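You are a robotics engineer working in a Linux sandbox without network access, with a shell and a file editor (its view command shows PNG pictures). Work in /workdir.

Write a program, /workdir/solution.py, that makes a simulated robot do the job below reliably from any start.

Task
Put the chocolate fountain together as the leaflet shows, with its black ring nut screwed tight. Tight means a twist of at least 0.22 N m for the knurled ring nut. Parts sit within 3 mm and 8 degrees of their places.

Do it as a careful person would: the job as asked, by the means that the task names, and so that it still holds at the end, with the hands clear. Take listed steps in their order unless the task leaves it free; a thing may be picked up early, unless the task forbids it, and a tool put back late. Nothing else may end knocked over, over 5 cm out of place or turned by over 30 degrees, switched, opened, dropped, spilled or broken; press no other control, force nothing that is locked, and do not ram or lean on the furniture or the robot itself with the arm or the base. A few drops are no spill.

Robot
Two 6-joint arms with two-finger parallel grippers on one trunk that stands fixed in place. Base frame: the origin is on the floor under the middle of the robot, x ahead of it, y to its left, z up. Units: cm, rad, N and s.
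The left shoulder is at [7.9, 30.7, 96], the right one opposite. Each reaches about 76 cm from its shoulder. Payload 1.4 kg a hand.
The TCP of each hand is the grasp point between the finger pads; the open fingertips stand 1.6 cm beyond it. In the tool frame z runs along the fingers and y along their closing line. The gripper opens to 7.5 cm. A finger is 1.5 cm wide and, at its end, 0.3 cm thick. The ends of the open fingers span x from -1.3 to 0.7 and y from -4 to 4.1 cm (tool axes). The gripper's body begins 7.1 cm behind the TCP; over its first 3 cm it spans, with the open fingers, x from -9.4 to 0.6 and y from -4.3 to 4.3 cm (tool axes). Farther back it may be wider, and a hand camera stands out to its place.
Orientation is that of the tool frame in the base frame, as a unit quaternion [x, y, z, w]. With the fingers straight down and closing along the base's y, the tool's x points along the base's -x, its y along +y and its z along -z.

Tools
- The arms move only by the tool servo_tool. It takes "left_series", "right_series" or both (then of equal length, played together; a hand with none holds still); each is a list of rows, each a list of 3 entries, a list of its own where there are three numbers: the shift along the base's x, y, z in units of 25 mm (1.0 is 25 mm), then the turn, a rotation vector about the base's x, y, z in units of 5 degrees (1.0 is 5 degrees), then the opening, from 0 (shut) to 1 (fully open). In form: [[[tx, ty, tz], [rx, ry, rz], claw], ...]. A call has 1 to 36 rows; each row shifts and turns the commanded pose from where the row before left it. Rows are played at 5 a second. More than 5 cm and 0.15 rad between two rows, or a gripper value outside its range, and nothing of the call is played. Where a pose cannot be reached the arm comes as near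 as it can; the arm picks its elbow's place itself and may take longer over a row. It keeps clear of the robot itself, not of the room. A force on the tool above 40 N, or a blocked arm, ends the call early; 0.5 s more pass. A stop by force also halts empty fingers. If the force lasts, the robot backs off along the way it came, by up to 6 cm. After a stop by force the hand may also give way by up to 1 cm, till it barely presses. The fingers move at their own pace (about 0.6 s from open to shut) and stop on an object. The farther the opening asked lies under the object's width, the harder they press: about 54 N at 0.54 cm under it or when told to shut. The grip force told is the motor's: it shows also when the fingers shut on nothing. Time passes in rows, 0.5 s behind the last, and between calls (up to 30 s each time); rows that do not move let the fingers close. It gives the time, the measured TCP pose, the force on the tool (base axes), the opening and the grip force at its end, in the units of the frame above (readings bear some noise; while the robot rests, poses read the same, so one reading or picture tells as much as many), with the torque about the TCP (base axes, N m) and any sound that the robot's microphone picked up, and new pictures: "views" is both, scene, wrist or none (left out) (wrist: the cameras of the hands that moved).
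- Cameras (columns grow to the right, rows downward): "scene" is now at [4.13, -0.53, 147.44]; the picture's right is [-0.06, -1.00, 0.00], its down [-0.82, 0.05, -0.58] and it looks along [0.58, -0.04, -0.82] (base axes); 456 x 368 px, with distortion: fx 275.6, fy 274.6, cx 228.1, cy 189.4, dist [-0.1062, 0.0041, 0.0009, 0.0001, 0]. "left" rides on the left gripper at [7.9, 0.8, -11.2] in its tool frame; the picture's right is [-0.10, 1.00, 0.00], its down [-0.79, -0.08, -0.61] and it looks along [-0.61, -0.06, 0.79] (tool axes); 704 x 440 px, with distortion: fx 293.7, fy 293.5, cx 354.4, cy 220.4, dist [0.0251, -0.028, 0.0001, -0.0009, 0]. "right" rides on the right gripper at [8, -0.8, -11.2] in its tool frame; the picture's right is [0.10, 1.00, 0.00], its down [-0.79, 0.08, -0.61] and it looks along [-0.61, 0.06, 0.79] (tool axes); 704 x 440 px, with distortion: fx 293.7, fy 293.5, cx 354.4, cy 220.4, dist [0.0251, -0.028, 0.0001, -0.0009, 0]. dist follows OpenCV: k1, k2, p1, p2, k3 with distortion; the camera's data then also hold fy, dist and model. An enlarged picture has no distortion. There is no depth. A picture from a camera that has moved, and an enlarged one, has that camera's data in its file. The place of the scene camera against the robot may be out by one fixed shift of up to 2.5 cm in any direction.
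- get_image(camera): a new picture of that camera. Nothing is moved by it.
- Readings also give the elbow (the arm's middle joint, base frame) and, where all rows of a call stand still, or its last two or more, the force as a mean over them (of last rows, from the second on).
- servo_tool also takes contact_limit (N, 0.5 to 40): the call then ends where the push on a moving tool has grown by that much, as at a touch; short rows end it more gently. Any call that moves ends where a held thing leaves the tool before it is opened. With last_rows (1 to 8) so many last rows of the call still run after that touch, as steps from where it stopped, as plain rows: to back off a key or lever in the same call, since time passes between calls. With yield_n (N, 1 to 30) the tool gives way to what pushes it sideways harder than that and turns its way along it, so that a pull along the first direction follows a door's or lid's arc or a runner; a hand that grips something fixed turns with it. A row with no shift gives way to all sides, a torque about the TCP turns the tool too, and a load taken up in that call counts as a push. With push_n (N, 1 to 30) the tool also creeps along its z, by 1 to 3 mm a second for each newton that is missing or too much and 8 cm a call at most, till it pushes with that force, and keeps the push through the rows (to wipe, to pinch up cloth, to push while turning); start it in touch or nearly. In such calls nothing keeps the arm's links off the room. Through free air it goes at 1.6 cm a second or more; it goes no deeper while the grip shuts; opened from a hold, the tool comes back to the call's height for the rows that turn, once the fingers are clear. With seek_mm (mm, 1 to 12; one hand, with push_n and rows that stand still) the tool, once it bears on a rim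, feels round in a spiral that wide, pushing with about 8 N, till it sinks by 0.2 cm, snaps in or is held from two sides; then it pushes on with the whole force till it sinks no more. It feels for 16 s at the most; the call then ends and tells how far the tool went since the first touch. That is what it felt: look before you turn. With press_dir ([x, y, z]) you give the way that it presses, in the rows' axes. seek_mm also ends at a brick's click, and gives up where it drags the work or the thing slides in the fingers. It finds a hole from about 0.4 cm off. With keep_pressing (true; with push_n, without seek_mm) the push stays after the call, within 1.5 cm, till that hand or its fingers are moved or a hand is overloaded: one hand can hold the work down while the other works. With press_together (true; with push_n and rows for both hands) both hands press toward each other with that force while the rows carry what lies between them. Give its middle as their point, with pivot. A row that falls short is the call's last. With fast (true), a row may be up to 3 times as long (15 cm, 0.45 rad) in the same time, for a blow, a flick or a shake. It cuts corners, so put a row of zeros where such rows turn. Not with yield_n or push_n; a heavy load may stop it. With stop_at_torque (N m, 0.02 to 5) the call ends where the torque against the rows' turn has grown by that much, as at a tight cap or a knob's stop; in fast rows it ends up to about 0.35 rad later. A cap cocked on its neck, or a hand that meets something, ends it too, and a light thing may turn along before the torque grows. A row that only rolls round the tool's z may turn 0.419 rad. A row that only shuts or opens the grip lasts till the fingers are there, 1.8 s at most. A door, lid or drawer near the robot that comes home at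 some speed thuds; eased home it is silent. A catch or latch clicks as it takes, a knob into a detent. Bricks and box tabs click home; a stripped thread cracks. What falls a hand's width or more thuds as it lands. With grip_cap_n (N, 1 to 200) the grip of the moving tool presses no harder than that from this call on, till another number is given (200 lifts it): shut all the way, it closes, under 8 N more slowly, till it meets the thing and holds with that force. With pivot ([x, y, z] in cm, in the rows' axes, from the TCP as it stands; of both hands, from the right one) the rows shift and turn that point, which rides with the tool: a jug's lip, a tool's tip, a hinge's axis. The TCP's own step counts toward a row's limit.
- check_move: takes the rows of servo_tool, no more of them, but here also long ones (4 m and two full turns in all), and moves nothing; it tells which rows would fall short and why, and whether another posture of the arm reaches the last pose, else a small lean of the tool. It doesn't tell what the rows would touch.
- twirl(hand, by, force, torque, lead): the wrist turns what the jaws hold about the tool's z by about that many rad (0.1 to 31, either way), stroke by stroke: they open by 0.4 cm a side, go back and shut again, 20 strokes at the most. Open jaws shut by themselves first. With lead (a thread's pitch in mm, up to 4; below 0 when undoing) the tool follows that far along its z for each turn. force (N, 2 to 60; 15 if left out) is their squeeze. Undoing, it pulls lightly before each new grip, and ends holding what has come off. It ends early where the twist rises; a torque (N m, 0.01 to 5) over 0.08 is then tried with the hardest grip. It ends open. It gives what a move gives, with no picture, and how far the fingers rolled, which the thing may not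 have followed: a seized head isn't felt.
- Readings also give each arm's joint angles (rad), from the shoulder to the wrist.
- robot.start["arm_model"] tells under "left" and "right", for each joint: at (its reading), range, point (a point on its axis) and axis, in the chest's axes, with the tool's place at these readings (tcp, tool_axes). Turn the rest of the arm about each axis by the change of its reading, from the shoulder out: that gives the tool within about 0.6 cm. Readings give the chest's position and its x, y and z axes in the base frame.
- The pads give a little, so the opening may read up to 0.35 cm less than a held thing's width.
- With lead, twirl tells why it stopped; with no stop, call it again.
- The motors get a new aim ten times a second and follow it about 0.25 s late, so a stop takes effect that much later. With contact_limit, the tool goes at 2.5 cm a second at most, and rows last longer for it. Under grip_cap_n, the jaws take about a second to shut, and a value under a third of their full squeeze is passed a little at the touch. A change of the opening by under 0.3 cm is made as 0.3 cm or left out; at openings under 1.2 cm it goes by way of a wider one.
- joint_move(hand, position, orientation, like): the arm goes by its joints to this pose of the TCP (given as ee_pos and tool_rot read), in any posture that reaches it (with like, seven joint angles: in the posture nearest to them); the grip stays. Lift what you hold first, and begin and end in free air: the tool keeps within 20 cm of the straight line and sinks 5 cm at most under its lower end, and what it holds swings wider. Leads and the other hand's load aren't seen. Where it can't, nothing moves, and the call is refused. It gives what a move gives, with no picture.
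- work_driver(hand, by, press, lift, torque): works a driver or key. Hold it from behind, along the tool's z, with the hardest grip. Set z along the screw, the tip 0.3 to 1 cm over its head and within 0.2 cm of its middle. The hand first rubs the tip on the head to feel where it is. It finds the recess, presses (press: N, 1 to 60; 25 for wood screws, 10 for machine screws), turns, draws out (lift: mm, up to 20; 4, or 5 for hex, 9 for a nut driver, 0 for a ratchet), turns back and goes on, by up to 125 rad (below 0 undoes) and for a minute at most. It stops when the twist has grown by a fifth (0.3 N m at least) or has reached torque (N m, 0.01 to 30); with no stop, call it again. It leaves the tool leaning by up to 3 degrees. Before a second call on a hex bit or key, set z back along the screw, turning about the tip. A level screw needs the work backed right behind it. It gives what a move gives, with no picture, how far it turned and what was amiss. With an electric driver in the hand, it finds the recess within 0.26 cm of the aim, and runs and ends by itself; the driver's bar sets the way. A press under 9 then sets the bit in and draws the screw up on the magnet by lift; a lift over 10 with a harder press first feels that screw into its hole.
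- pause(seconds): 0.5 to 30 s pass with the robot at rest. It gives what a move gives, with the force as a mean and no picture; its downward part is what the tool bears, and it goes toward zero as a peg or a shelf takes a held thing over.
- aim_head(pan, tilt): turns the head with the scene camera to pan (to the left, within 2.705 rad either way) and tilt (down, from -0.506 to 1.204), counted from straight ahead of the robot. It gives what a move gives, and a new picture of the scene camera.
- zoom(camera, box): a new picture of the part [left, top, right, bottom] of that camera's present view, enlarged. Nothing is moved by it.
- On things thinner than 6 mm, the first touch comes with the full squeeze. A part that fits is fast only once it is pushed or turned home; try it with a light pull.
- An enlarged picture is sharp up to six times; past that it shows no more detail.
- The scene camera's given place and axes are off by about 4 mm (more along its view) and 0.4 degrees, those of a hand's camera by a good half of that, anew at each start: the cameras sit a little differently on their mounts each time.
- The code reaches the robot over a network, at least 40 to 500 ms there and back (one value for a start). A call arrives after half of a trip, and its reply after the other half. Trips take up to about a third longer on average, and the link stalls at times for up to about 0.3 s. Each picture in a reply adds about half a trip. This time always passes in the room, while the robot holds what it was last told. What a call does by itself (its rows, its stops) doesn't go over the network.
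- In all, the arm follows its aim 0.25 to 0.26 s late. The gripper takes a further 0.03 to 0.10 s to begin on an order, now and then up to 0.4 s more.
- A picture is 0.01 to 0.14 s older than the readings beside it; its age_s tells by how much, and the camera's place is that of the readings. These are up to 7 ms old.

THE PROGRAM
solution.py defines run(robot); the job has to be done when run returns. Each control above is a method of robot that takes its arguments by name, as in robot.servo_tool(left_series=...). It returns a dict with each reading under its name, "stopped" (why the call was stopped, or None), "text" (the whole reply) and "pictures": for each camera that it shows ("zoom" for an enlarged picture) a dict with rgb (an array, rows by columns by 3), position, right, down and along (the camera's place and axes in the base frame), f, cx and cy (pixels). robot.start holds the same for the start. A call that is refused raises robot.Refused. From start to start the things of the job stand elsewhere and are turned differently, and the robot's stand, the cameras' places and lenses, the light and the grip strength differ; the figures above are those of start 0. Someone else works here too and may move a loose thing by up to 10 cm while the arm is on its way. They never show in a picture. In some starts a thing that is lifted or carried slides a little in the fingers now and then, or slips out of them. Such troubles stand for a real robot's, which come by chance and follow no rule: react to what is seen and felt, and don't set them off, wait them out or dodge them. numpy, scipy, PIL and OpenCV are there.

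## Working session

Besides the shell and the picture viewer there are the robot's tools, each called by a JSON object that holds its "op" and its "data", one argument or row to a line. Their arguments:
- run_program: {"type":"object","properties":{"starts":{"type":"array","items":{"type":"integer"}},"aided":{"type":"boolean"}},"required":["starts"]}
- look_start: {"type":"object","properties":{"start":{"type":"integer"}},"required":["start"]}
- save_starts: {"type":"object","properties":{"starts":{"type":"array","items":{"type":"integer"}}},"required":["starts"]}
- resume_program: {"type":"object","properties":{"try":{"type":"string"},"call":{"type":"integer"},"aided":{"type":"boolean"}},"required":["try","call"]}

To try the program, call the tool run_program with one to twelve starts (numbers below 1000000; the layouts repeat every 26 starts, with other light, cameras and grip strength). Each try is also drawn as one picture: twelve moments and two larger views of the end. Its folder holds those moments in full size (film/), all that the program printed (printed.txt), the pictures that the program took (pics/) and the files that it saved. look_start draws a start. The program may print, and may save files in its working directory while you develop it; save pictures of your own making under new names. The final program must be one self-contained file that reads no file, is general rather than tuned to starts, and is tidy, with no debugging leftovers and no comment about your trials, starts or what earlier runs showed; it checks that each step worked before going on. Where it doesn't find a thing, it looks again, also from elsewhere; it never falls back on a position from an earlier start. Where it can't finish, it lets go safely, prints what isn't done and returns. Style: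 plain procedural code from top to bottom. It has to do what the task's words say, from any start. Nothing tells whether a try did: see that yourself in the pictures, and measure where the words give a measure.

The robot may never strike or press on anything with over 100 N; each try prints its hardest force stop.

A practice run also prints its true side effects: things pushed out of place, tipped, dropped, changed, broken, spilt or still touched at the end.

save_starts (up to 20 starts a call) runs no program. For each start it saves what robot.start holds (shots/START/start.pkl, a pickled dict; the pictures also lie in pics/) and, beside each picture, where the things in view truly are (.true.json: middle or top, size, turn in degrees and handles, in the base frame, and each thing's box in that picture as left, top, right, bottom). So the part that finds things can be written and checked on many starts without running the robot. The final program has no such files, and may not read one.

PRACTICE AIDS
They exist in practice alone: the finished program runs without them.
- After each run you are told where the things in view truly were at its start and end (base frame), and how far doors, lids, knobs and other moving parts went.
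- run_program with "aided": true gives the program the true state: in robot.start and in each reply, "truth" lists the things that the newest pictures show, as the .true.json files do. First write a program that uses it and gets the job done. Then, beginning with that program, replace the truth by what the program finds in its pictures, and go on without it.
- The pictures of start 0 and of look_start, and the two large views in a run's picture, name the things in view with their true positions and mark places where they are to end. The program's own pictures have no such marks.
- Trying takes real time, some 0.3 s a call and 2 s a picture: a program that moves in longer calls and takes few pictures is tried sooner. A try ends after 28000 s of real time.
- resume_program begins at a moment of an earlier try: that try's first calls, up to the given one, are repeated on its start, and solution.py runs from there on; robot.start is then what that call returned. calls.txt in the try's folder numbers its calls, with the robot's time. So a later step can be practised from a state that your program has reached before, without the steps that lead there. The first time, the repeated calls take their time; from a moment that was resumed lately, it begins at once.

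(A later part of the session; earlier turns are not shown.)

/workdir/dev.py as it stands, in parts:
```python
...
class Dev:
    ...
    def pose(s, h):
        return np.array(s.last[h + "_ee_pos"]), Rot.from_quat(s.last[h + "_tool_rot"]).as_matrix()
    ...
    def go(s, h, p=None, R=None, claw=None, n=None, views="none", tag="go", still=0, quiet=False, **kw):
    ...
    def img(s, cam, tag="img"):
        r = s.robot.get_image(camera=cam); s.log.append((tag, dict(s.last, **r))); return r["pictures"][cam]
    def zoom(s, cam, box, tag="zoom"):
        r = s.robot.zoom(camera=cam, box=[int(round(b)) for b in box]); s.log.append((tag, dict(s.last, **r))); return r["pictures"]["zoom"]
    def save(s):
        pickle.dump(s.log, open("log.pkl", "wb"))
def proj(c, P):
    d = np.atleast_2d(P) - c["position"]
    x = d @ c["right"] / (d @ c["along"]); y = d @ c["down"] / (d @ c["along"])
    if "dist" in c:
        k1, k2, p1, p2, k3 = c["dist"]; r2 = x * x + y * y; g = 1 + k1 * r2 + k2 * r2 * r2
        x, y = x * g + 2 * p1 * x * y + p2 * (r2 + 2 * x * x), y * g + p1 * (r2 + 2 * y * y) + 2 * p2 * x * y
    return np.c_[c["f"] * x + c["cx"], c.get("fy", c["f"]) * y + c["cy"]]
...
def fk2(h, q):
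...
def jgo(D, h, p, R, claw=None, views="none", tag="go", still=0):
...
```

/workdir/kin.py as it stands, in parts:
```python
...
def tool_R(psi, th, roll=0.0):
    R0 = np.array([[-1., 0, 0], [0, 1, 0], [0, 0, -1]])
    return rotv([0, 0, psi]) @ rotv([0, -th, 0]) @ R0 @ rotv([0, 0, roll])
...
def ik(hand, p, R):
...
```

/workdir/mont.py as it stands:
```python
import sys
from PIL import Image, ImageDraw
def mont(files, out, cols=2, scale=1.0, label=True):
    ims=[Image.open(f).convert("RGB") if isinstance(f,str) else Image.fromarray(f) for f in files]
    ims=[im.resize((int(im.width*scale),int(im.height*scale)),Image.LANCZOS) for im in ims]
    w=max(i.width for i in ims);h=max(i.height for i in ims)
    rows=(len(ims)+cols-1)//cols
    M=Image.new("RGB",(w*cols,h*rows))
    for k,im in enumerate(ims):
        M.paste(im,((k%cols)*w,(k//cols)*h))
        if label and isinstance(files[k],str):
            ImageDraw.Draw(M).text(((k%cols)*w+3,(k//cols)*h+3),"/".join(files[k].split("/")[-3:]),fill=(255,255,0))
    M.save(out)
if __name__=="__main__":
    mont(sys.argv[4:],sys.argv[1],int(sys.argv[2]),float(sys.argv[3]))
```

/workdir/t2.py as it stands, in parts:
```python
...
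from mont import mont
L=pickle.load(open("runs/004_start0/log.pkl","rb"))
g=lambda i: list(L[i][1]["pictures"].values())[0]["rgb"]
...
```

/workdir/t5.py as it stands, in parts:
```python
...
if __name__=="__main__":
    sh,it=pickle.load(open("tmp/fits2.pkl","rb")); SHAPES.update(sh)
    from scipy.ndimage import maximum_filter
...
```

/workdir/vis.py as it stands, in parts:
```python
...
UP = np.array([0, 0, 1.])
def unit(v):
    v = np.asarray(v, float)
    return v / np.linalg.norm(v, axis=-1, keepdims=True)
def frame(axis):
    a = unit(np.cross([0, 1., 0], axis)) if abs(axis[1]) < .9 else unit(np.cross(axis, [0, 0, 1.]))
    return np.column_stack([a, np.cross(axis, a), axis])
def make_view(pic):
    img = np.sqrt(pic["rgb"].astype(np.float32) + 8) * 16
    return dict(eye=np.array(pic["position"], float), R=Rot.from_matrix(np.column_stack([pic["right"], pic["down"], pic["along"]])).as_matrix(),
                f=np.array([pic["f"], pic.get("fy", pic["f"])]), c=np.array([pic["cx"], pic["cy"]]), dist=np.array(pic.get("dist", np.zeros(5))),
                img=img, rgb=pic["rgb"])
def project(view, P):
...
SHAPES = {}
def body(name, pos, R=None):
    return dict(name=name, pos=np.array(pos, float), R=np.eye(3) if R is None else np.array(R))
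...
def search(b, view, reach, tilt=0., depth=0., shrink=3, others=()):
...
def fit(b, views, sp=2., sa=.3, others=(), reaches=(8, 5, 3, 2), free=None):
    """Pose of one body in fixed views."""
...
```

```bash
cd /workdir && cat > solution.py <<'EOF'
import sys
sys.path.insert(0, "/workdir")
from dev import *
def run(robot):
    D = Dev(robot)
    jgo(D, "left", [20, 45, 104], tool_R(.8, .4))
    jgo(D, "right", [34, 3, 106], tool_R(1.1, 1.2), still=3)
    c = D.img("scene", "scene")
    u, v = proj(c, D.pose("right")[0] - 8 * D.pose("right")[1][:, 2])[0]
    D.zoom("scene", [u - 110, v - 90, u + 110, v + 90], "hand side")
    D.img("right", "w1")
    for w in (.55, 0):
        D.go("right", claw=w, still=4); D.img("right", "w%.2f" % w)
    jgo(D, "right", [34, 3, 100], tool_R(0, .6), claw=1, still=3)
    c = D.img("scene", "scene")
    u, v = proj(c, D.pose("right")[0] - 8 * D.pose("right")[1][:, 2])[0]
    D.zoom("scene", [u - 110, v - 90, u + 110, v + 90], "hand back")
    jgo(D, "right", [38, -8, 102], tool_R(0, .6), still=3)
    jgo(D, "left", [31, 10, 108], tool_R(-1.4, .9), still=3)
    D.img("left", "other")
    D.save()
EOF
```

```text
(no output)
```

{"op": "run_program", "data": {
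  "starts": [0]
}}

```text
start 0: the program ran to its end; ended at 24 s after 15 calls; force stops 0; side effects: none; picture: runs/006_start0/film.png
truly, at the start (base frame, cm): fountain base middle [45.9, -1.3, 78.3], turned -111.0 degrees; fountain basin middle [59.4, 28.8, 76.7], turned -88.0 degrees; fountain auger middle [57.4, -37.9, 82.8], turned -86.0 degrees; fountain column middle [77.2, -35.1, 82.1], turned -124.0 degrees; large fountain tier middle [63.4, -21.5, 77.1], turned -3.0 degrees; medium fountain tier middle [44.2, -26.1, 77.1], turned 12.0 degrees; small fountain tier middle [40.4, -41.6, 76.8], turned 161.0 degrees; fountain crown middle [44.8, 37.3, 76.6], turned 21.0 degrees; knurled ring nut middle [40.1, 20.8, 75.8], turned 113.0 degrees; green peg board middle [55.4, -30.5, 75.3], turned -86.0 degrees; green draining board middle [54.6, 28.7, 74.5], turned -88.0 degrees
truly, at the end (base frame, cm): fountain base middle [45.9, -1.3, 78.3], turned -111.0 degrees; fountain basin middle [59.4, 28.8, 76.7], turned -88.0 degrees; fountain auger middle [57.4, -37.9, 82.8], turned -86.0 degrees; fountain column middle [77.2, -35.1, 82.1], turned -124.0 degrees; large fountain tier middle [63.4, -21.5, 77.1], turned -3.0 degrees; medium fountain tier middle [44.2, -26.1, 77.1], turned 12.0 degrees; small fountain tier middle [40.4, -41.6, 76.8], turned 161.0 degrees; fountain crown middle [44.8, 37.3, 76.6], turned 21.0 degrees; knurled ring nut middle [40.1, 20.8, 75.8], turned 113.0 degrees; green peg board middle [55.4, -30.5, 75.3], turned -86.0 degrees
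go r 9.1 p [ 34.16   2.97 106.06] err [ 0.16 -0.03  0.06] rot [-0.1  0.2 -0.4] F [0.5, -0.8, 0.6] w 4.11 
go r 11.2 p [ 34.14   2.98 106.06] err [ 0.14 -0.02  0.06] rot [-0.2  0.  -0.2] F [0.4, 1.1, 0.1] w 0.0
```

```bash
cd /workdir && cat > t6.py <<'EOF'
import pickle
from vis import *
from mont import mont
L=dict((t,r) for t,r in pickle.load(open("runs/006_start0/log.pkl","rb")))
def hulls(w):
    out=[]
    for s in (-1,1):
        y=w/2
        out.append([(.7,s*y,1.6),(0,s*y,1.6),(.7,s*(y+.3),1.6),(0,s*(y+.3),1.6),(.6,s*y,-7),(-5.2,s*y,-6),(.6,s*(y+2.5),-7),(-2.5,s*(y+2.5),-7)])
    out.append([(x,y,z) for x in (-9.4,-1.3) for y in (-4.6,4.6) for z in (-7.1,-10.5)])
    out.append([(-4.4+3*np.cos(a),3*np.sin(a),z) for a in np.arange(8)*np.pi/4 for z in (-10,-20)])
    out.append([(8+x,-.8+y,-11.2+z) for x in (-1.5,1.5) for y in (-1.5,1.5) for z in (-2.5,.5)])
    return [np.array(h,float) for h in out]
ims=[]
for tag in ("hand side","hand back","other","w1","w0.55","w0.00"):
    r=L[tag]; v=make_view(list(r["pictures"].values())[0])
    p=np.array(r["right_ee_pos"]); R=Rot.from_quat(r["right_tool_rot"]).as_matrix()
    if tag.startswith("hand"): p=p+[0,-1,1]
    s=1.5 if tag.startswith("hand") else 1
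    im=cv2.resize((255*(v["rgb"]/255)**.6).astype(np.uint8),None,fx=s,fy=s)
    for h in hulls(r["right_grip_width"])[:(3 if tag[0]=="w" else 9)]:
        uv=project(v,h@R.T+p)*s
        cv2.polylines(im,[cv2.convexHull(uv.astype(np.int32))],True,(255,0,0),1)
    ims.append(im)
mont(ims,"tmp/a.png",2,1)
EOF
python3 t6.py
```

```text
(no output)
```

View /workdir/tmp/a.png

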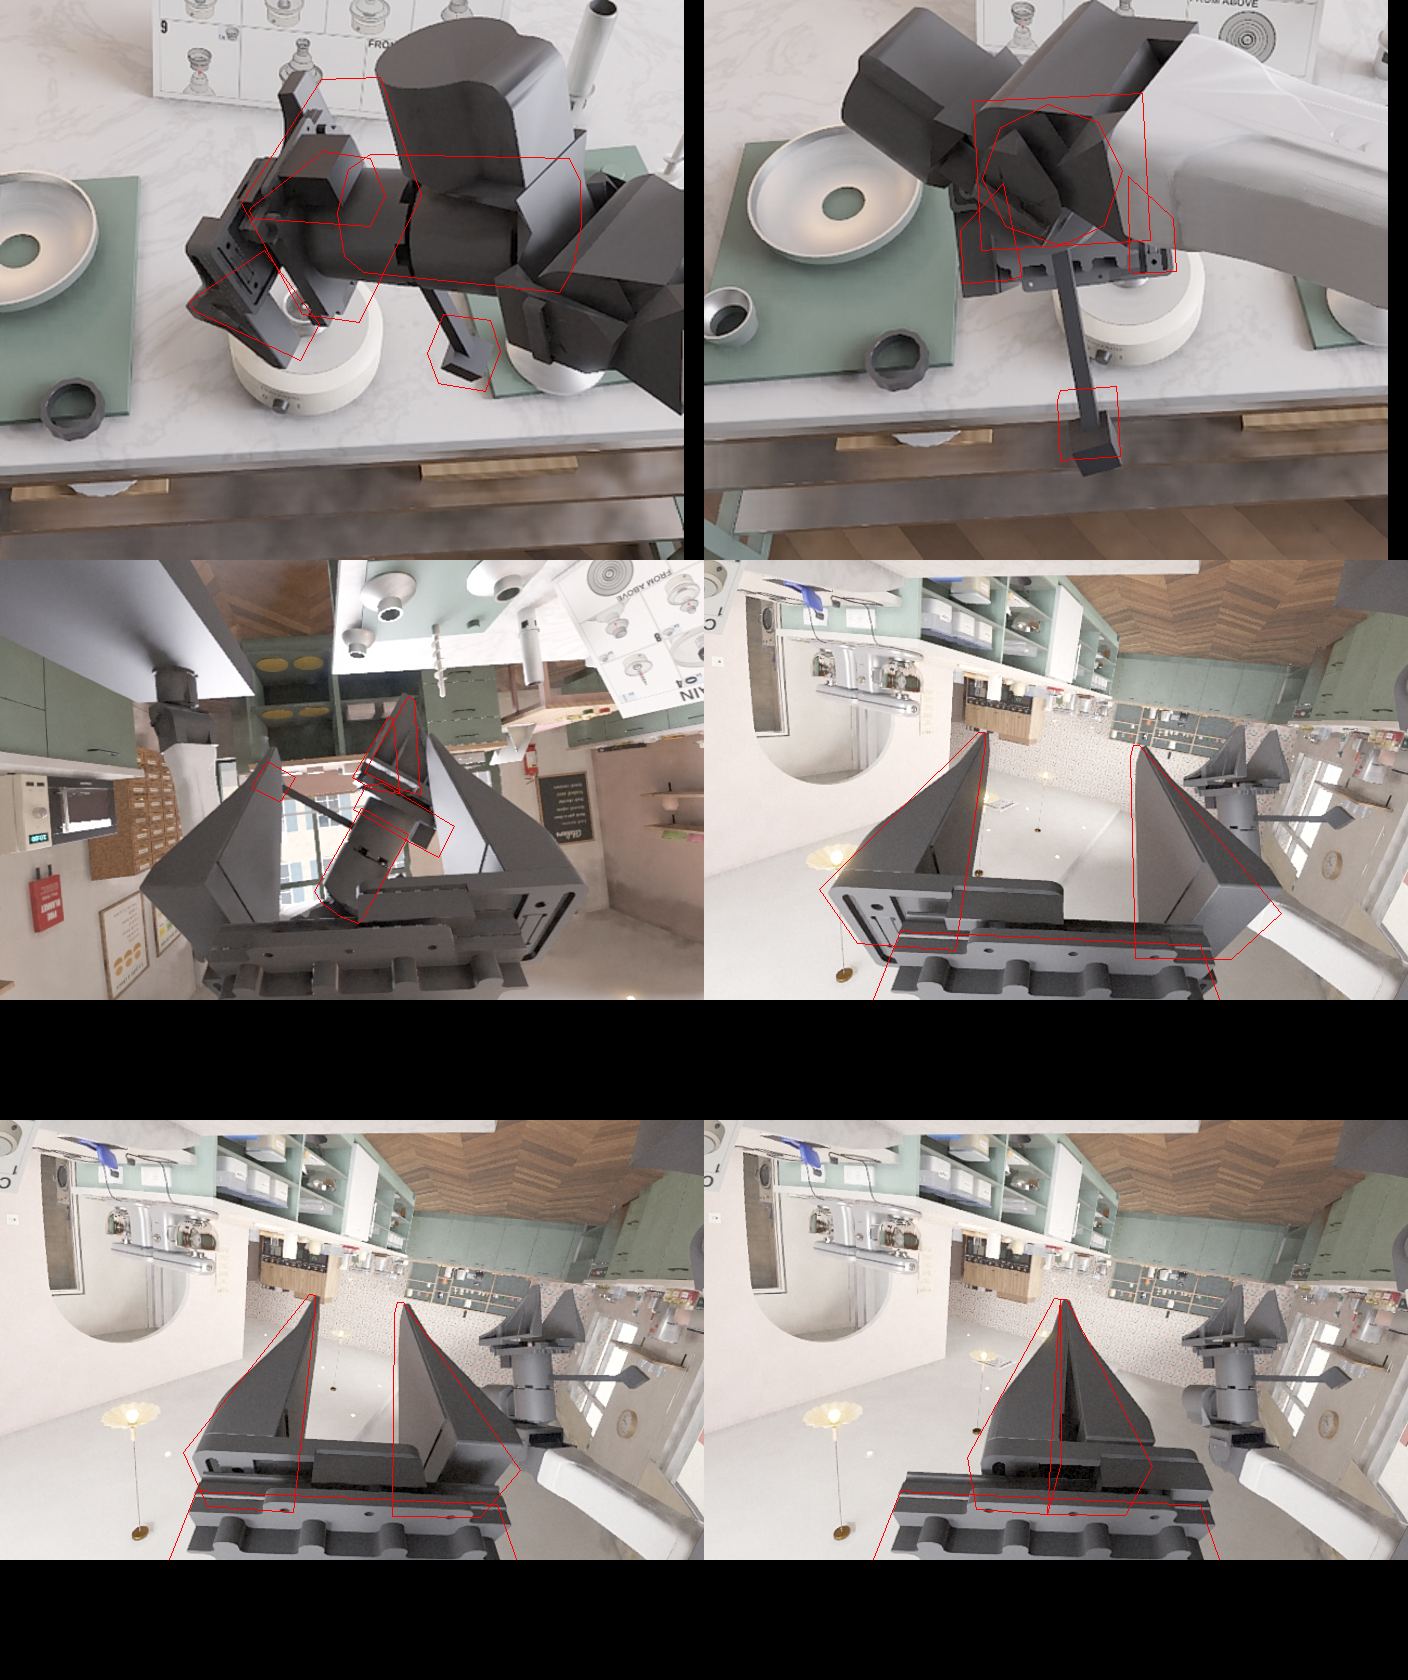

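```bash
cd /workdir && cat > shapes1.py <<'EOF'
import numpy as np
def prof(text):
    rows=[v for v in text.split()]
    return np.array([[float(c) for c in v.lstrip("~").split(",")] for v in rows]), np.array([v[0]!="~" for v in rows])
tier=lambda R,o: f"{o},0 {R},.35 2.17,2.27 2.17,4.2 1.79,4.2 1.79,1.15 ~2.17,.9 ~2.17,1.8"
S1={k:prof(v) for k,v in {
 "base":"~0,0 ~7.4,0 7.4,5 6,6 6,6.2 ~2.24,6.2 ~2.24,8.2 1.94,8.6 1.78,8.44 ~1.78,6.2 ~0,6.2",
 "basin":"~2.29,0 ~4.5,0 8.78,1.87 8.9,3.4 8.58,3.4 8.49,2.1 ~4.5,.39 2.29,.39",
 "auger":"~0,0 .9,0 .9,2.2 ~.5,2.6 ~.5,15.5 .35,15.7 ~0,15.7",
 "column":"~1.43,0 ~1.75,.35 ~1.75,4.6 2.15,4.6 2.15,5.02 ~1.75,5.02 ~1.75,15.8 1.44,16.2",
 "large":tier(6.2,5.93),"medium":tier(5.0,4.79),"small":tier(3.9,3.74),
 "crown":"1.78,.15 2.15,0 2.15,1.5 ~2.62,2.15 2.8,3.2 2.59,3.2 1.78,1.5",
 "nut":"2.28,0 2.8,0 2.8,1.6 2.28,1.6"}.items()}
EOF
cat > t7.py <<'EOF'
import pickle
from vis import *
from dev import fk2
from shapes1 import S1
from scipy.optimize import least_squares
SHAPES.update(S1)
F=pickle.load(open("tmp/fits0.pkl","rb"))
for run in ("005_start6","005_start9"):
  for h in ("right","left"):
    data=[]
    for rn,tag,n,scene,pic,f,r,t in F:
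        if rn!=run or scene or h not in r["pictures"] or n in("auger","nut") or t["tilt"]: continue
        v=make_view(pic)
        c=search(f,v,1.5,.08,1.5,shrink=2); b=max([fit(x[1],[v],sp=1.,sa=.2,reaches=(5,3,2)) for x in c[:6]],key=lambda x:x["score"])
        tr=np.array(t["centre"])-UP*t["size"][2]/2
        if n=="base": a=np.radians(t["yaw"]); tr=tr-.45*np.array([np.sin(a),-np.cos(a),0])
        p=np.array(r[h+"_ee_pos"]); R=Rot.from_quat(r[h+"_tool_rot"]).as_matrix()
        if b["score"]>.4: data.append((ik(h,p,R)[0],(b["pos"]-p)@R,b["R"][:,2]@R,tr,n))
    def tau(q):
        f2=q[1]+q[3]-.24; f3=q[1]+q[3]+q[4]
        t3=np.sin(f3)*.12; t2=t3+np.sin(f2)*.5; return np.array([0,t2+np.sin(q[1])*.8,0,t2,t3,0,0])
    def res(x,sag):
        out=[]
        for q,pl,al,tr,n in data:
            dq=np.r_[x[0],x[1],0,x[2:6]]+sag*tau(q)*np.r_[0,x[9],0,x[10],x[11],0,0]
            p,R=fk2(h,q+dq); out.append(np.r_[p+x[6:9]+R@pl-tr,(R@al)[:2]*30])
        return np.r_[np.ravel(out),x[:6]*2,x[6:9]*.3,x[9:]*1]
    for sag in (0,1):
        s=least_squares(res,np.zeros(12),args=(sag,),loss="soft_l1",f_scale=.3); e=s.fun[:-12].reshape(-1,5)
        print(run,h,len(data),"dq",np.round(np.degrees(s.x[:6]),1),"shift",np.round(s.x[6:9],2),"sag",np.round(s.x[9:],3),"rms",np.round(np.sqrt((e**2).mean(0))*[1,1,1,1.91,1.91],2))
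EOF
python3 t7.py
```

```text
005_start6 right 10 dq [-0.1 -0.7  0.8 -3.6 -0.5  1.1] shift [-1.52 -0.13  0.02] sag [0. 0. 0.] rms [0.09 0.11 0.12 0.14 0.19]
005_start6 right 10 dq [-0.2 -1.2 -0.1 -3.6 -0.5  1.1] shift [-1.51 -0.   -0.02] sag [0.007 0.037 0.018] rms [0.09 0.1  0.1  0.16 0.19]
005_start6 left 8 dq [ 0.1 -0.1  0.4 -3.5  1.2 -1.8] shift [-1.02 -0.37 -0.04] sag [0. 0. 0.] rms [0.13 0.13 0.11 0.42 0.32]
005_start6 left 8 dq [ 0.1 -1.6  0.3 -3.3  1.2 -1.8] shift [-0.87 -0.53 -0.27] sag [0.02  0.013 0.077] rms [0.1  0.06 0.07 0.39 0.28]
005_start9 right 9 dq [ 0.4 -0.6  0.8 -2.7  1.9 -2. ] shift [-1.22  0.14  0.06] sag [0. 0. 0.] rms [0.13 0.16 0.23 0.24 0.23]
005_start9 right 9 dq [ 0.4 -1.8  0.9 -2.9  1.9 -2. ] shift [-1.14  0.29 -0.07] sag [0.014 0.008 0.113] rms [0.09 0.16 0.2  0.21 0.2 ]
005_start9 left 10 dq [ 0.2 -1.4  2.8  0.3 -0.7  0.8] shift [1.07 0.38 0.39] sag [0. 0. 0.] rms [0.06 0.12 0.08 0.31 0.4 ]
005_start9 left 10 dq [-0.  -2.6  1.6  0.6 -0.7  0.9] shift [1.14 0.19 0.13] sag [0.016 0.038 0.092] rms [0.06 0.11 0.07 0.24 0.42]
```

```bash
cd /workdir && cat > t8.py <<'EOF'
import pickle
from vis import *
from shapes1 import S1
from mont import mont
SHAPES.update(S1)
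sh,it=pickle.load(open("tmp/fits2.pkl","rb"))
# auger: unwrap edge strength on cylinders round the axis
items=[x for x in it if x[1]["name"]=="auger"]
ims=[]
for v,b in items:
    b=fit(b,[v],reaches=(3,2))
    E=(v["eye"]-b["pos"])@b["R"]; side=unit(np.cross(UP,E))
    s=np.arange(-2,2,.02); z=np.arange(16.5,-1,-.02)
    P=s[None,:,None]*side+z[:,None,None]*UP
    uv=project(v,P@b["R"].T+b["pos"]).astype(np.float32)
    im=cv2.remap(v["rgb"],uv[...,0],uv[...,1],cv2.INTER_CUBIC)
    for k in range(17):
        y=int((16.5-k)/.02); cv2.line(im,(0,y),(12,y),(255,0,0),1); cv2.putText(im,str(k),(14,y+4),0,.4,(255,0,0))
    for r in (-1.3,-.5,.5,1.3): cv2.line(im,(int((r+2)/.02),0),(int((r+2)/.02),25),(255,0,0),1)
    ims.append(im)
L=pickle.load(open("runs/004_start0/log.pkl","rb"))
r=dict(L)["auger side zoom"]; v=make_view(r["pictures"]["zoom"]); b=body("auger",[57.4,-37.9,75])
c=search(b,v,3,.1,2,shrink=2); b=max([fit(x[1],[v]) for x in c[:8]],key=lambda x:x["score"]); print(b["score"],b["pos"])
E=(v["eye"]-b["pos"])@b["R"]; side=unit(np.cross(UP,E)); print(E)
P=s[None,:,None]*side+z[:,None,None]*UP
uv=project(v,P@b["R"].T+b["pos"]).astype(np.float32)
im=cv2.remap(v["rgb"],uv[...,0],uv[...,1],cv2.INTER_CUBIC)
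for k in range(17):
    y=int((16.5-k)/.02); cv2.line(im,(0,y),(12,y),(255,0,0),1); cv2.putText(im,str(k),(14,y+4),0,.4,(255,0,0))
ims.append(im)
mont(ims,"tmp/a.png",4,1.2)
EOF
python3 t8.py
```

```text
0.2519855019538188 [ 58.36881415 -37.12674251  77.43730503]
[-33.79215192   0.92370354  10.92065538]
```

View /workdir/tmp/a.png

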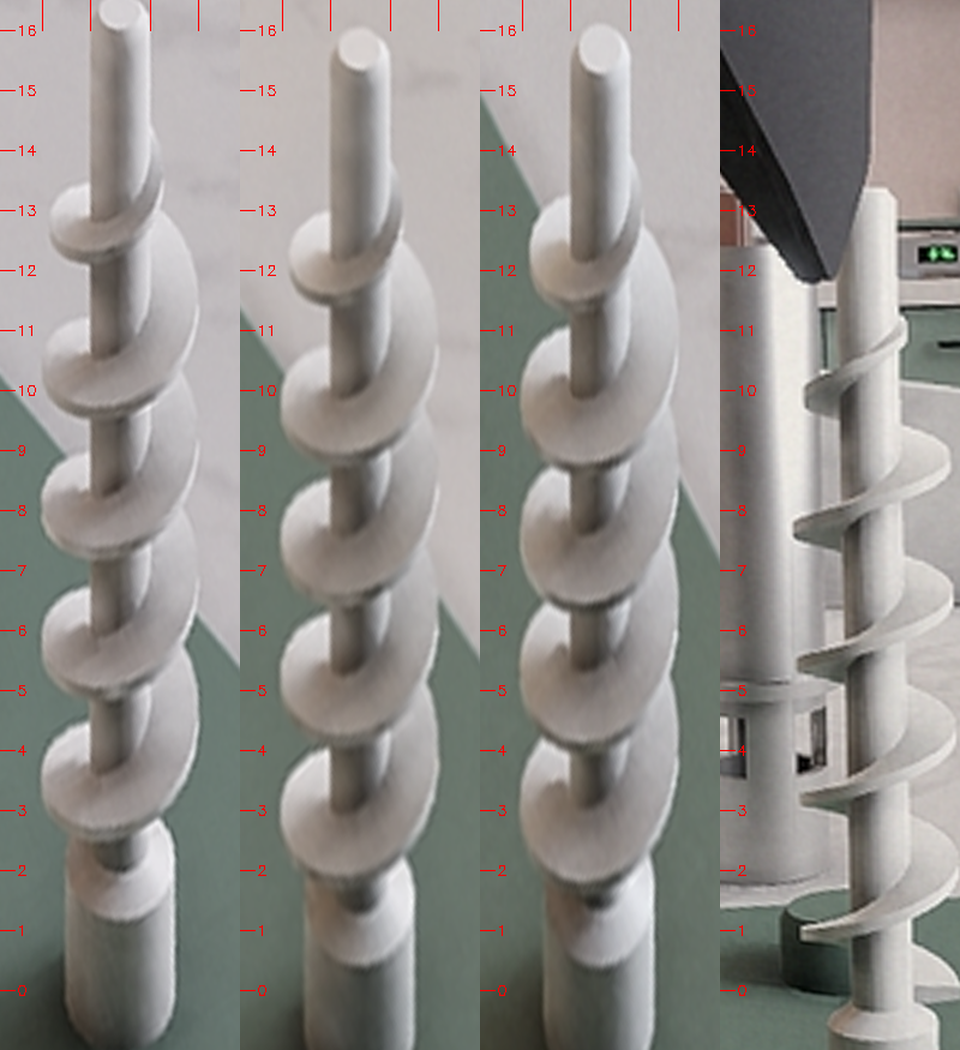

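```bash
mkdir -p /workdir/src && cd /workdir && cat > src/a_head.py <<'EOF'
"""Put the chocolate fountain together: basin, ring nut, auger, column, three tiers, crown.

Every part is a solid of revolution whose edges are fitted to the pictures. The frame of the scene
camera serves as the world. What the hand cameras see of known parts tells how far each arm truly
lies from its readings. Lengths are in cm, angles in rad; a pose is a pair (position, rotation matrix).
"""
import cv2
import numpy as np
from scipy.optimize import least_squares
from scipy.spatial.transform import Rotation

UP = np.array([0.0, 0.0, 1.0])
HANDS = ("left", "right")
SIDE = {"left": 1, "right": -1}

# Half cross-sections as corners (radius, height, shows as an edge), counter-clockwise.
TIER_COLLAR = [(2.17, 2.27, 1), (2.17, 4.2, 1), (1.79, 4.2, 1), (1.79, 1.15, 0), (2.17, 0.9, 0), (2.17, 1.8, 0)]
PROFILE = {name: np.array(corners, float) for name, corners in {
    "base": [(0, 0, 0), (7.4, 0, 0), (7.4, 5, 1), (6, 6, 1), (6, 6.2, 1), (2.24, 6.2, 0), (2.24, 8.2, 0),
             (1.94, 8.6, 1), (1.78, 8.44, 1), (1.78, 6.2, 0), (0, 6.2, 0)],
    "basin": [(2.29, 0, 0), (4.5, 0, 0), (8.78, 1.87, 1), (8.9, 3.4, 1), (8.58, 3.4, 1), (8.49, 2.1, 1),
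              (4.5, 0.39, 0), (2.29, 0.39, 1)],
    "nut": [(2.28, 0, 1), (2.8, 0, 1), (2.8, 1.6, 1), (2.28, 1.6, 1)],
    "auger": [(0, 0, 0), (0.9, 0, 1), (0.9, 1.8, 1), (0.5, 2.1, 0), (0.5, 15.55, 0), (0.38, 15.7, 1), (0, 15.7, 0)],
    "column": [(1.43, 0, 0), (1.75, 0.35, 0), (1.75, 4.6, 0), (2.15, 4.6, 1), (2.15, 5.02, 1), (1.75, 5.02, 0),
               (1.75, 15.8, 0), (1.44, 16.2, 1)],
    "large tier": [(5.93, 0, 1), (6.2, 0.35, 1)] + TIER_COLLAR,
    "medium tier": [(4.79, 0, 1), (5.0, 0.35, 1)] + TIER_COLLAR,
    "small tier": [(3.74, 0, 1), (3.9, 0.35, 1)] + TIER_COLLAR,
    "crown": [(1.78, 0.15, 1), (2.15, 0, 1), (2.15, 1.5, 1), (2.62, 2.15, 0), (2.8, 3.2, 1), (2.59, 3.2, 1),
              (1.78, 1.5, 1)],
}.items()}
HEIGHT = {name: corners[:, 1].max() for name, corners in PROFILE.items()}
RADIUS = {name: corners[:, 0].max() for name, corners in PROFILE.items()} | {"auger": 1.3}
LOBES, LOBE_DEPTH = 12, 0.03
FLIGHT = dict(pitch=2.27, start=2.5, taper=11.3, end=14.2, thick=0.2)


class Trouble(Exception):
    """A step cannot be done."""


# ---------------------------------------------------------------- geometry

def unit(v):
    v = np.asarray(v, float)
    return v / (np.linalg.norm(v, axis=-1, keepdims=True) + 1e-12)


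def turn(vector):
    return cv2.Rodrigues(np.array(vector, float))[0]


def turn_vector(matrix):
    return Rotation.from_matrix(matrix).as_rotvec()


def swing(a, b):
    """The least rotation that takes the direction a to b."""
    axis = np.cross(a, b)
    return turn(unit(axis) * np.arctan2(np.linalg.norm(axis), np.dot(a, b)))


def angle(a, b):
    return np.arccos(np.clip(np.dot(a, b), -1, 1))


def compose(a, b):
    return a[0] + a[1] @ b[0], a[1] @ b[1]


def invert(pose):
    return -pose[0] @ pose[1], pose[1].T


def outward(pose, points):
    return points @ pose[1].T + pose[0]


def inward(pose, points):
    return (points - pose[0]) @ pose[1]


def nudge(pose, twist):
    """Shift along the world's axes and turn about the pose's own."""
    return pose[0] + twist[:3], pose[1] @ turn(twist[3:])


def shifted(pose, shift):
    return pose[0] + shift, pose[1]


def on_axis(pose, height):
    return pose[0] + height * pose[1][:, 2]


def ring(angles):
    return np.stack([np.cos(angles), np.sin(angles), 0 * angles], -1)

EOF
cat > src/c_vision.py <<'EOF'

# ---------------------------------------------------------------- edges of the parts

def face_normals(profile):
    step = np.roll(profile, -1, 0) - profile
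    return unit(np.c_[step[:, 1], -step[:, 0]])


def hidden(name, points, eye):
    """Which points the part hides from the eye (all in the part's frame)."""
    profile = PROFILE[name][:, :2]
    normal, side, ray = face_normals(profile), np.roll(profile, -1, 0) - profile, eye - points
    nr, nz, level = normal[:, :1], normal[:, 1:], (normal * profile).sum(1)[:, None]
    u, w = level - nz * points[:, 2], -nz * ray[:, 2]
    a = nr ** 2 * (ray[:, :2] ** 2).sum(1) - w * w + 1e-12
    b = nr ** 2 * (points[:, :2] * ray[:, :2]).sum(1) - u * w
    c = nr ** 2 * (points[:, :2] ** 2).sum(1) - u * u
    root = np.sqrt(np.maximum(b * b - a * c, 0))
    t = np.stack([(-b - root) / a, (-b + root) / a])
    r = np.hypot(points[:, 0] + t * ray[:, 0], points[:, 1] + t * ray[:, 1])
    z = points[:, 2] + t * ray[:, 2]
    share = ((r - profile[:, :1]) * side[:, :1] + (z - profile[:, 1:]) * side[:, 1:]) / (side ** 2).sum(1)[:, None]
    return ((t > 1e-4) & (t < 1) & (share >= 0) & (share <= 1) & (np.abs(nr * r + nz * z - level) < 2e-3)).any((0, 1))


def flight_radius(z):
    return np.interp(z, [FLIGHT["taper"], FLIGHT["end"]], [RADIUS["auger"], 0.5]) * (z > FLIGHT["start"] - 0.2)


def behind_flight(points, eye):
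    """Which points the auger's screw flight hides."""
    q = points + np.linspace(0.25, 4.5, 18)[:, None, None] * unit(eye - points)
    phase = (q[..., 2] - FLIGHT["start"]) / FLIGHT["pitch"] - np.unwrap(np.arctan2(q[..., 1], q[..., 0]), axis=0) / (2 * np.pi)
    inside = np.hypot(q[..., 0], q[..., 1]) < flight_radius(q[..., 2])
    return ((np.diff(np.floor(phase), axis=0) != 0) & inside[1:]).any(0)


def edges(name, eye, step):
    """Points and tangents on the edges that the eye sees, in the part's frame."""
    profile = PROFILE[name]
    normal = face_normals(profile)
    reach, bearing = np.hypot(eye[0], eye[1]), np.arctan2(eye[1], eye[0])
    found = []
    for i, (r, z, sharp) in enumerate(profile):
        if sharp:
            e = ring(np.linspace(0, 2 * np.pi, int(np.clip(2 * np.pi * r / step, 12, 150)), endpoint=False))
            m = unit(normal[i] + normal[i - 1])
            found.append((r * e + z * UP, np.cross(UP, e), m[0] * e + m[1] * UP))
        dr, dz = profile[(i + 1) % len(profile), :2] - (r, z)
        nr, nz = normal[i]
        count = int(min(np.hypot(dr, dz) / step, 80))
        if nr > 0.05 and count and name != "nut" and abs(nr * r + nz * (z - eye[2])) < nr * reach:
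            s = (np.arange(count)[:, None] + 0.5) / count
            for e in ring(bearing + np.array([-1, 1]) * np.arccos((nr * r + nz * (z - eye[2])) / (nr * reach))):
                found.append(((r + s * dr) * e + (z + s * dz) * UP, 0 * s + unit(dr * e + dz * UP), 0 * s + nr * e + nz * UP))
    if name == "auger":
        z = np.arange(FLIGHT["start"], FLIGHT["end"] - 1, max(step, 0.2) / 3.5)
        e = ring(2 * np.pi * (z - FLIGHT["start"]) / FLIGHT["pitch"])
        rim = flight_radius(z)[:, None] * e + z[:, None] * UP
        tangent = unit(np.gradient(rim, axis=0))
        for face in (-1, 1):
            seen = (((eye - rim) * e).sum(1) > 0) | (face * (eye - rim)[:, 2] > 0)
            found.append(((rim + face * FLIGHT["thick"] / 2 * UP)[seen], tangent[seen], e[seen]))
    points, tangents, normals = (np.concatenate(column) for column in zip(*found))
    seen = ~hidden(name, points + 0.02 * normals, eye)
    if name == "auger":
        seen &= ~behind_flight(points, eye)
    points, tangents = points[seen], tangents[seen]
    if name == "nut":
        phase = LOBES * np.arctan2(points[:, 1:2], points[:, :1])
        radial = points * (1, 1, 0)
        points = points + LOBE_DEPTH * np.cos(phase) * radial
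        tangents = unit(tangents - LOBE_DEPTH * LOBES * np.sin(phase) * unit(radial))
    return points, tangents


# ---------------------------------------------------------------- finding a part in a picture

def make_view(picture):
    axes = Rotation.from_matrix(np.column_stack([picture["right"], picture["down"], picture["along"]])).as_matrix()
    image = cv2.GaussianBlur(16 * np.sqrt(picture["rgb"].astype(np.float32) + 8), (0, 0), 0.8)
    return dict(pose=(np.array(picture["position"], float), axes), image=image, mask=np.zeros(image.shape[:2], np.uint8),
                rgb=picture["rgb"],  #dbg
                focal=np.array([picture["f"], picture.get("fy", picture["f"])]), flow={},
                centre=np.array([picture["cx"], picture["cy"]]), dist=np.array(picture.get("dist", np.zeros(5))))


def project(view, points, pose=None):
    local = inward(pose or view["pose"], points)
    depth = np.maximum(local[..., 2], 0.5)
    x, y = local[..., 0] / depth, local[..., 1] / depth
    k1, k2, p1, p2 = view["dist"][:4]
    if k1:
        r2 = np.minimum(x * x + y * y, 2.2)
        gain = 1 + k1 * r2 + k2 * r2 * r2
        x, y = x * gain + 2 * p1 * x * y + p2 * (r2 + 2 * x * x), y * gain + p1 * (r2 + 2 * y * y) + 2 * p2 * x * y
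    return np.stack([x, y], -1) * view["focal"] + view["centre"]


def visible_edges(name, pose, view, others, spacing):
    """Edge points that show in the view: in the part's frame, in the picture, and their normals there."""
    eye = view["pose"][0]
    points, tangents = edges(name, inward(pose, eye), spacing * np.linalg.norm(eye - pose[0]) / view["focal"][0])
    world = outward(pose, points)
    pixels = project(view, world)
    seen = (pixels > 3).all(1) & (pixels < np.array(view["mask"].shape[::-1]) - 4).all(1)
    seen &= inward(view["pose"], world)[:, 2] > 3
    seen[seen] = view["mask"][pixels[seen, 1].astype(int), pixels[seen, 0].astype(int)] == 0
    for other, where in others.items():
        if other != name and seen.any():
            seen[seen] = ~hidden(other, inward(where, world[seen]), inward(where, eye))
    along = unit(project(view, world[seen] + 0.01 * tangents[seen] @ pose[1].T) - pixels[seen])
    return points[seen], pixels[seen], np.c_[-along[:, 1], along[:, 0]]


def edge_flow(view, shrink):
    """Edge directions as doubled angles, so that they add up whichever side is the brighter."""
    if shrink not in view["flow"]:
        gx, gy = cv2.Sobel(view["image"], -1, 1, 0) / 8, cv2.Sobel(view["image"], -1, 0, 1) / 8
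        flow = np.dstack([(gx * gx - gy * gy).mean(2), 2 * (gx * gy).mean(2)]) / ((gx * gx + gy * gy).mean(2) + 9)[..., None]
        flow[view["mask"] > 0] = 0
        view["flow"][shrink] = cv2.GaussianBlur(flow, (0, 0), 0.6 * shrink)[::shrink, ::shrink]
    return view["flow"][shrink]


def slide(name, pose, view, others, reach, shrink):
    """The best shift of the part across the picture, up to reach, and its score."""
    points, pixels, normals = visible_edges(name, pose, view, others, 3 + 1.5 * shrink)
    if len(points) < 12:
        return -1.0, pose
    depth = inward(view["pose"], outward(pose, points.mean(0)))[2]
    pad = int(min(np.ceil(reach * view["focal"][0] / depth / shrink), 150))
    cells = np.round(pixels / shrink).astype(int)
    low, high = cells.min(0), cells.max(0) + 1
    stencil = np.zeros((high[1] - low[1], high[0] - low[0], 2), np.float32)
    np.add.at(stencil, (cells[:, 1] - low[1], cells[:, 0] - low[0]),
              np.c_[normals[:, 0] ** 2 - normals[:, 1] ** 2, 2 * normals[:, 0] * normals[:, 1]])
    flow = cv2.copyMakeBorder(edge_flow(view, shrink), pad, pad + 2, pad, pad + 2, cv2.BORDER_CONSTANT)
    score = cv2.matchTemplate(flow[low[1]:high[1] + 2 * pad, low[0]:high[0] + 2 * pad], stencil, cv2.TM_CCORR)
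    best = np.array(np.unravel_index(score.argmax(), score.shape))[::-1] - pad
    return score.max() / (len(points) + 10), shifted(pose, view["pose"][1][:, :2] @ (best * shrink * depth / view["focal"]))


def cross_edges(view, pixels, normals, reach):
    """Offsets and strengths of the picture's edges along each normal."""
    steps = np.arange(-reach - 1.5, reach + 1.6, 0.5)
    lines = pixels[:, None] + steps[:, None] * normals[:, None]
    along = np.c_[-normals[:, 1], normals[:, 0]][:, None]
    colour = sum(cv2.remap(view["image"], (lines + k * along).astype(np.float32), None, cv2.INTER_CUBIC,
                           borderMode=cv2.BORDER_REPLICATE) for k in (-1.5, 0, 1.5)) / 3
    slope = np.linalg.norm(colour[:, 2:] - colour[:, :-2], axis=2) / np.sqrt(3)
    a, b, c = slope[:, :-2], slope[:, 1:-1], slope[:, 2:]
    peak = (b > a) & (b >= c)
    return steps[2:-2] + 0.25 * peak * (a - c) / np.minimum(a - 2 * b + c, -1e-6), peak * b * b / (b * b + 9)


def refine(name, pose, view, others, spread, reaches=(6, 4, 3, 2)):
    """Draw the part's edges onto those of the picture. Gives the pose, its score and the matched points."""
    first, prior = pose, 1 / np.asarray(spread) ** 2
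    for reach in reaches:
        points, pixels, normals = visible_edges(name, pose, view, others, 5)
        if len(points) < 12:
            return dict(name=name, view=view, pose=first, score=0.0, count=0)
        offset, strength = cross_edges(view, pixels, normals, reach + 1)
        world = outward(pose, points)
        pull = np.stack([((project(view, world + 0.01 * e) - pixels) * normals).sum(1) / 0.01 for e in np.eye(3)], 1)
        jacobian = np.c_[pull, np.cross(world - pose[0], pull) @ pose[1]]
        gone = np.r_[pose[0] - first[0], turn_vector(first[1].T @ pose[1])]
        twist, rows = np.zeros(6), np.arange(len(points))
        for width in np.geomspace(reach / 2, reach / 4, 5):
            weight = strength / (1 + ((offset - (jacobian @ twist)[:, None]) / width) ** 2) ** 2
            chosen = weight.argmax(1)
            weight, target = weight[rows, chosen], offset[rows, chosen]
            weighted = jacobian.T * weight / (4 * width) ** 2
            twist = np.linalg.solve(weighted @ jacobian + np.diag(prior), weighted @ target - prior * gone)
        pose = nudge(pose, twist)
    return dict(name=name, view=view, pose=pose, score=weight.sum() / (len(points) + 10), count=len(points),
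                points=points, normals=normals, pixels=pixels + target[:, None] * normals, weight=weight)


def ladder(limit, step):
    count = int(np.ceil(limit / step - 0.5))
    return np.arange(-count, count + 1) * step


def locate(name, pose, view, others, reach, lean, depth=None, spin=0.0, keep=3):
    """Search round a guessed pose: reach across the view, depth along it, lean of the axis, spin about it."""
    depth = reach if depth is None else depth
    middle = on_axis(pose, HEIGHT[name] / 2)
    distance = np.linalg.norm(middle - view["pose"][0])
    sight = (middle - view["pose"][0]) / distance
    size = max(RADIUS[name], HEIGHT[name] / 2) * view["focal"][0] / distance
    shrink = int(np.clip(size * max(lean, 0.5 * depth / distance) / 4, 2, 6))
    grain = shrink / size
    spins = {"auger": ladder(min(spin, 2.8), 0.7), "nut": ladder(min(spin, 0.2), 0.17)}.get(name, [0.0])
    trials = []
    for tilt in [(x, y, 0) for x in ladder(lean, 3 * grain) for y in ladder(lean, 3 * grain) if np.hypot(x, y) < lean + 1.5 * grain]:
        for roll in spins:
            rotation = pose[1] @ turn(tilt) @ turn(roll * UP)
            for far in ladder(depth, 2 * grain * distance):
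                guess = middle + far * sight - HEIGHT[name] / 2 * rotation[:, 2], rotation
                trials.append(slide(name, guess, view, others, reach, shrink))
    trials.sort(key=lambda trial: -trial[0])
    spread = [max(depth, 0.3)] * 3 + [max(lean, 0.02)] * 2 + [0.3 if name in ("auger", "nut") else 1e-3]
    return max((refine(name, guess, view, others, spread) for _, guess in trials[:keep]), key=lambda match: match["score"])

EOF
cat > t9.py <<'EOF'
import pickle,time
exec(open("src/a_head.py").read()+open("src/c_vision.py").read())
from mont import mont
from scipy.optimize import minimize
F=pickle.load(open("tmp/fits0.pkl","rb"))
def over(m,scale=None,others={}):
    v=m["view"]; P,uv,n=visible_edges(m["name"],m["pose"],v,others,6)
    lo=np.maximum(uv.min(0)-15,0); hi=uv.max(0)+15; s=min(400/(hi-lo)[0],520/(hi-lo)[1])
    im=cv2.resize((255*(v["rgb"]/255)**.7).astype(np.uint8),None,fx=s,fy=s,interpolation=cv2.INTER_CUBIC)
    for u in (uv+.5)*s-.5: cv2.circle(im,(int(u[0]*16),int(u[1]*16)),14,(255,0,0),-1,cv2.LINE_AA,4)
    return im[int(lo[1]*s):int(hi[1]*s),int(lo[0]*s):int(hi[0]*s)]
M={"auger":[],"nut":[]}
for run,tag,n,scene,pic,f,r,t in F:
    if n not in M or not(scene or " zoom" in tag): continue
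    v=make_view(pic); t0=time.time()
    p=f["pos"] if scene else np.array(t["centre"])-UP*t["size"][2]/2
    m=locate(n,(p,np.eye(3)),v,{},2.5,np.radians(t["tilt"]+(0 if scene else 5)),1.5,4,keep=5)
    print(run,tag,round(m["score"],2),np.round(m["pose"][0]-t["centre"]+UP*t["size"][2]/2,2),np.round(np.degrees(m["pose"][1][:2,2]),1),round(np.degrees(np.arctan2(m["pose"][1][1,0],m["pose"][1][0,0]))),t["yaw"],round(time.time()-t0,1))
    M[n].append(m)
def total(n):
    s=[]
    for i,m in enumerate(M[n]):
        s.append(refine(n,m["pose"],m["view"],{},[1,1,1,.1,.1,.3],(3,2,2)))
    return s
def tune(n,get,set_,step):
    x=get(); sc=[]
    for k in (-2,-1,0,1,2):
        set_(x+k*step); sc.append(np.mean([m["score"] for m in total(n)]))
    set_(x+(np.argmax(sc)-2)*step); M[n][:]=total(n); return round(get(),3),round(max(sc),3)
A=PROFILE["auger"]; N=PROFILE["nut"]
def setter(arr,idx):
    def f(x):
        for i in idx: arr[i]=x
    return (lambda: arr[idx[0]]),f
def setl(x): globals()["LOBE_DEPTH"]=x
for rep,k in enumerate((2,1,1,.5)):
    out={}
    for key,st in (("pitch",.015),("taper",.2),("end",.2),("thick",.03),("start",.15)):
        out[key]=tune("auger",lambda:FLIGHT[key],lambda x:FLIGHT.__setitem__(key,x),st*k)
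    for key,idx,st in (("sr",[(1,0),(2,0)],.02),("sz",[(2,1)],.06),("z0",[(0,1),(1,1)],.06),("r",[(3,0),(4,0)],.01),("tr",[(5,0)],.02)):
        out[key]=tune("auger",*setter(A,idx),st*k)
    out["lobe"]=tune("nut",lambda:LOBE_DEPTH,setl,.003*k)
    for key,idx,st in (("ni",[(0,0),(3,0)],.02),("no",[(1,0),(2,0)],.02)):
        out[key]=tune("nut",*setter(N,idx),st*k)
print({k:(float(a),float(b)) for k,(a,b) in out.items()})
print([round(m["score"],2) for m in M["auger"]+M["nut"]])
mont([over(m) for m in M["auger"][1:6]+M["nut"][1:6]],"tmp/a.png",5,.9)
EOF
time python3 t9.py
```

```text
004_start0 fountain auger 0.42 [ 0.19 -1.45  0.88] [-0.7  0.6] -38 -86.0 0.3
004_start0 knurled ring nut 0.29 [-0.61 -1.07  1.81] [-0.2 -0.2] -7 113.0 0.1
005_start6 fountain auger 0.38 [1.64 0.13 0.96] [-0.7  0.2] -39 -90.0 0.2
005_start6 knurled ring nut 0.3 [1.32 0.6  2.1 ] [ -7.6 -10.8] -1 -30.0 0.3
005_start6 auger zoom 0.42 [ 0.06 -0.45 -1.61] [2.4 1.3] -40 -90.0 5.3
005_start6 auger zoom 0.38 [-0.82 -0.24 -0.52] [2.5 0.9] 0 -90.0 2.5
005_start6 nut zoom 0.12 [-0.66  0.91  1.08] [ 0.  -7.7] 0 -30.0 0.7
005_start6 nut zoom 0.16 [-0.43  0.64 -0.78] [-5.8 -9.2] 0 -30.0 0.6
005_start9 fountain auger 0.39 [ 0.92 -0.05  0.68] [-0.3  0.5] -40 -90.0 0.2
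005_start9 knurled ring nut 0.34 [0.44 0.01 1.32] [-13.8   0.4] -4 -36.0 0.1
005_start9 auger zoom 0.51 [-0.23  0.64 -1.21] [ 2.  -1.6] -37 -90.0 5.2
005_start9 auger zoom 0.39 [-1.17  0.46 -0.23] [ 2.3 -1.4] -40 -90.0 1.4
005_start9 nut zoom 0.18 [ 0.49  0.53 -0.03] [-13.3   2.6] -7 -36.0 0.8
{'pitch': (2.24, 0.516), 'taper': (11.7, 0.516), 'end': (12.4, 0.517), 'thick': (0.2, 0.517), 'start': (2.5, 0.516), 'sr': (0.92, 0.518), 'sz': (1.92, 0.517), 'z0': (-0.21, 0.516), 'r': (0.495, 0.518), 'tr': (0.34, 0.518), 'lobe': (0.021, 0.465), 'ni': (2.27, 0.482), 'no': (2.8, 0.481)}
[np.float64(0.57), np.float64(0.54), np.float64(0.5), np.float64(0.46), np.float64(0.54), np.float64(0.53), np.float64(0.5), np.float64(0.47), np.float64(0.48), np.float64(0.46), np.float64(0.4), np.float64(0.54), np.float64(0.52)]
real	0m42.690s
user	0m41.304s
sys	0m0.553s
```

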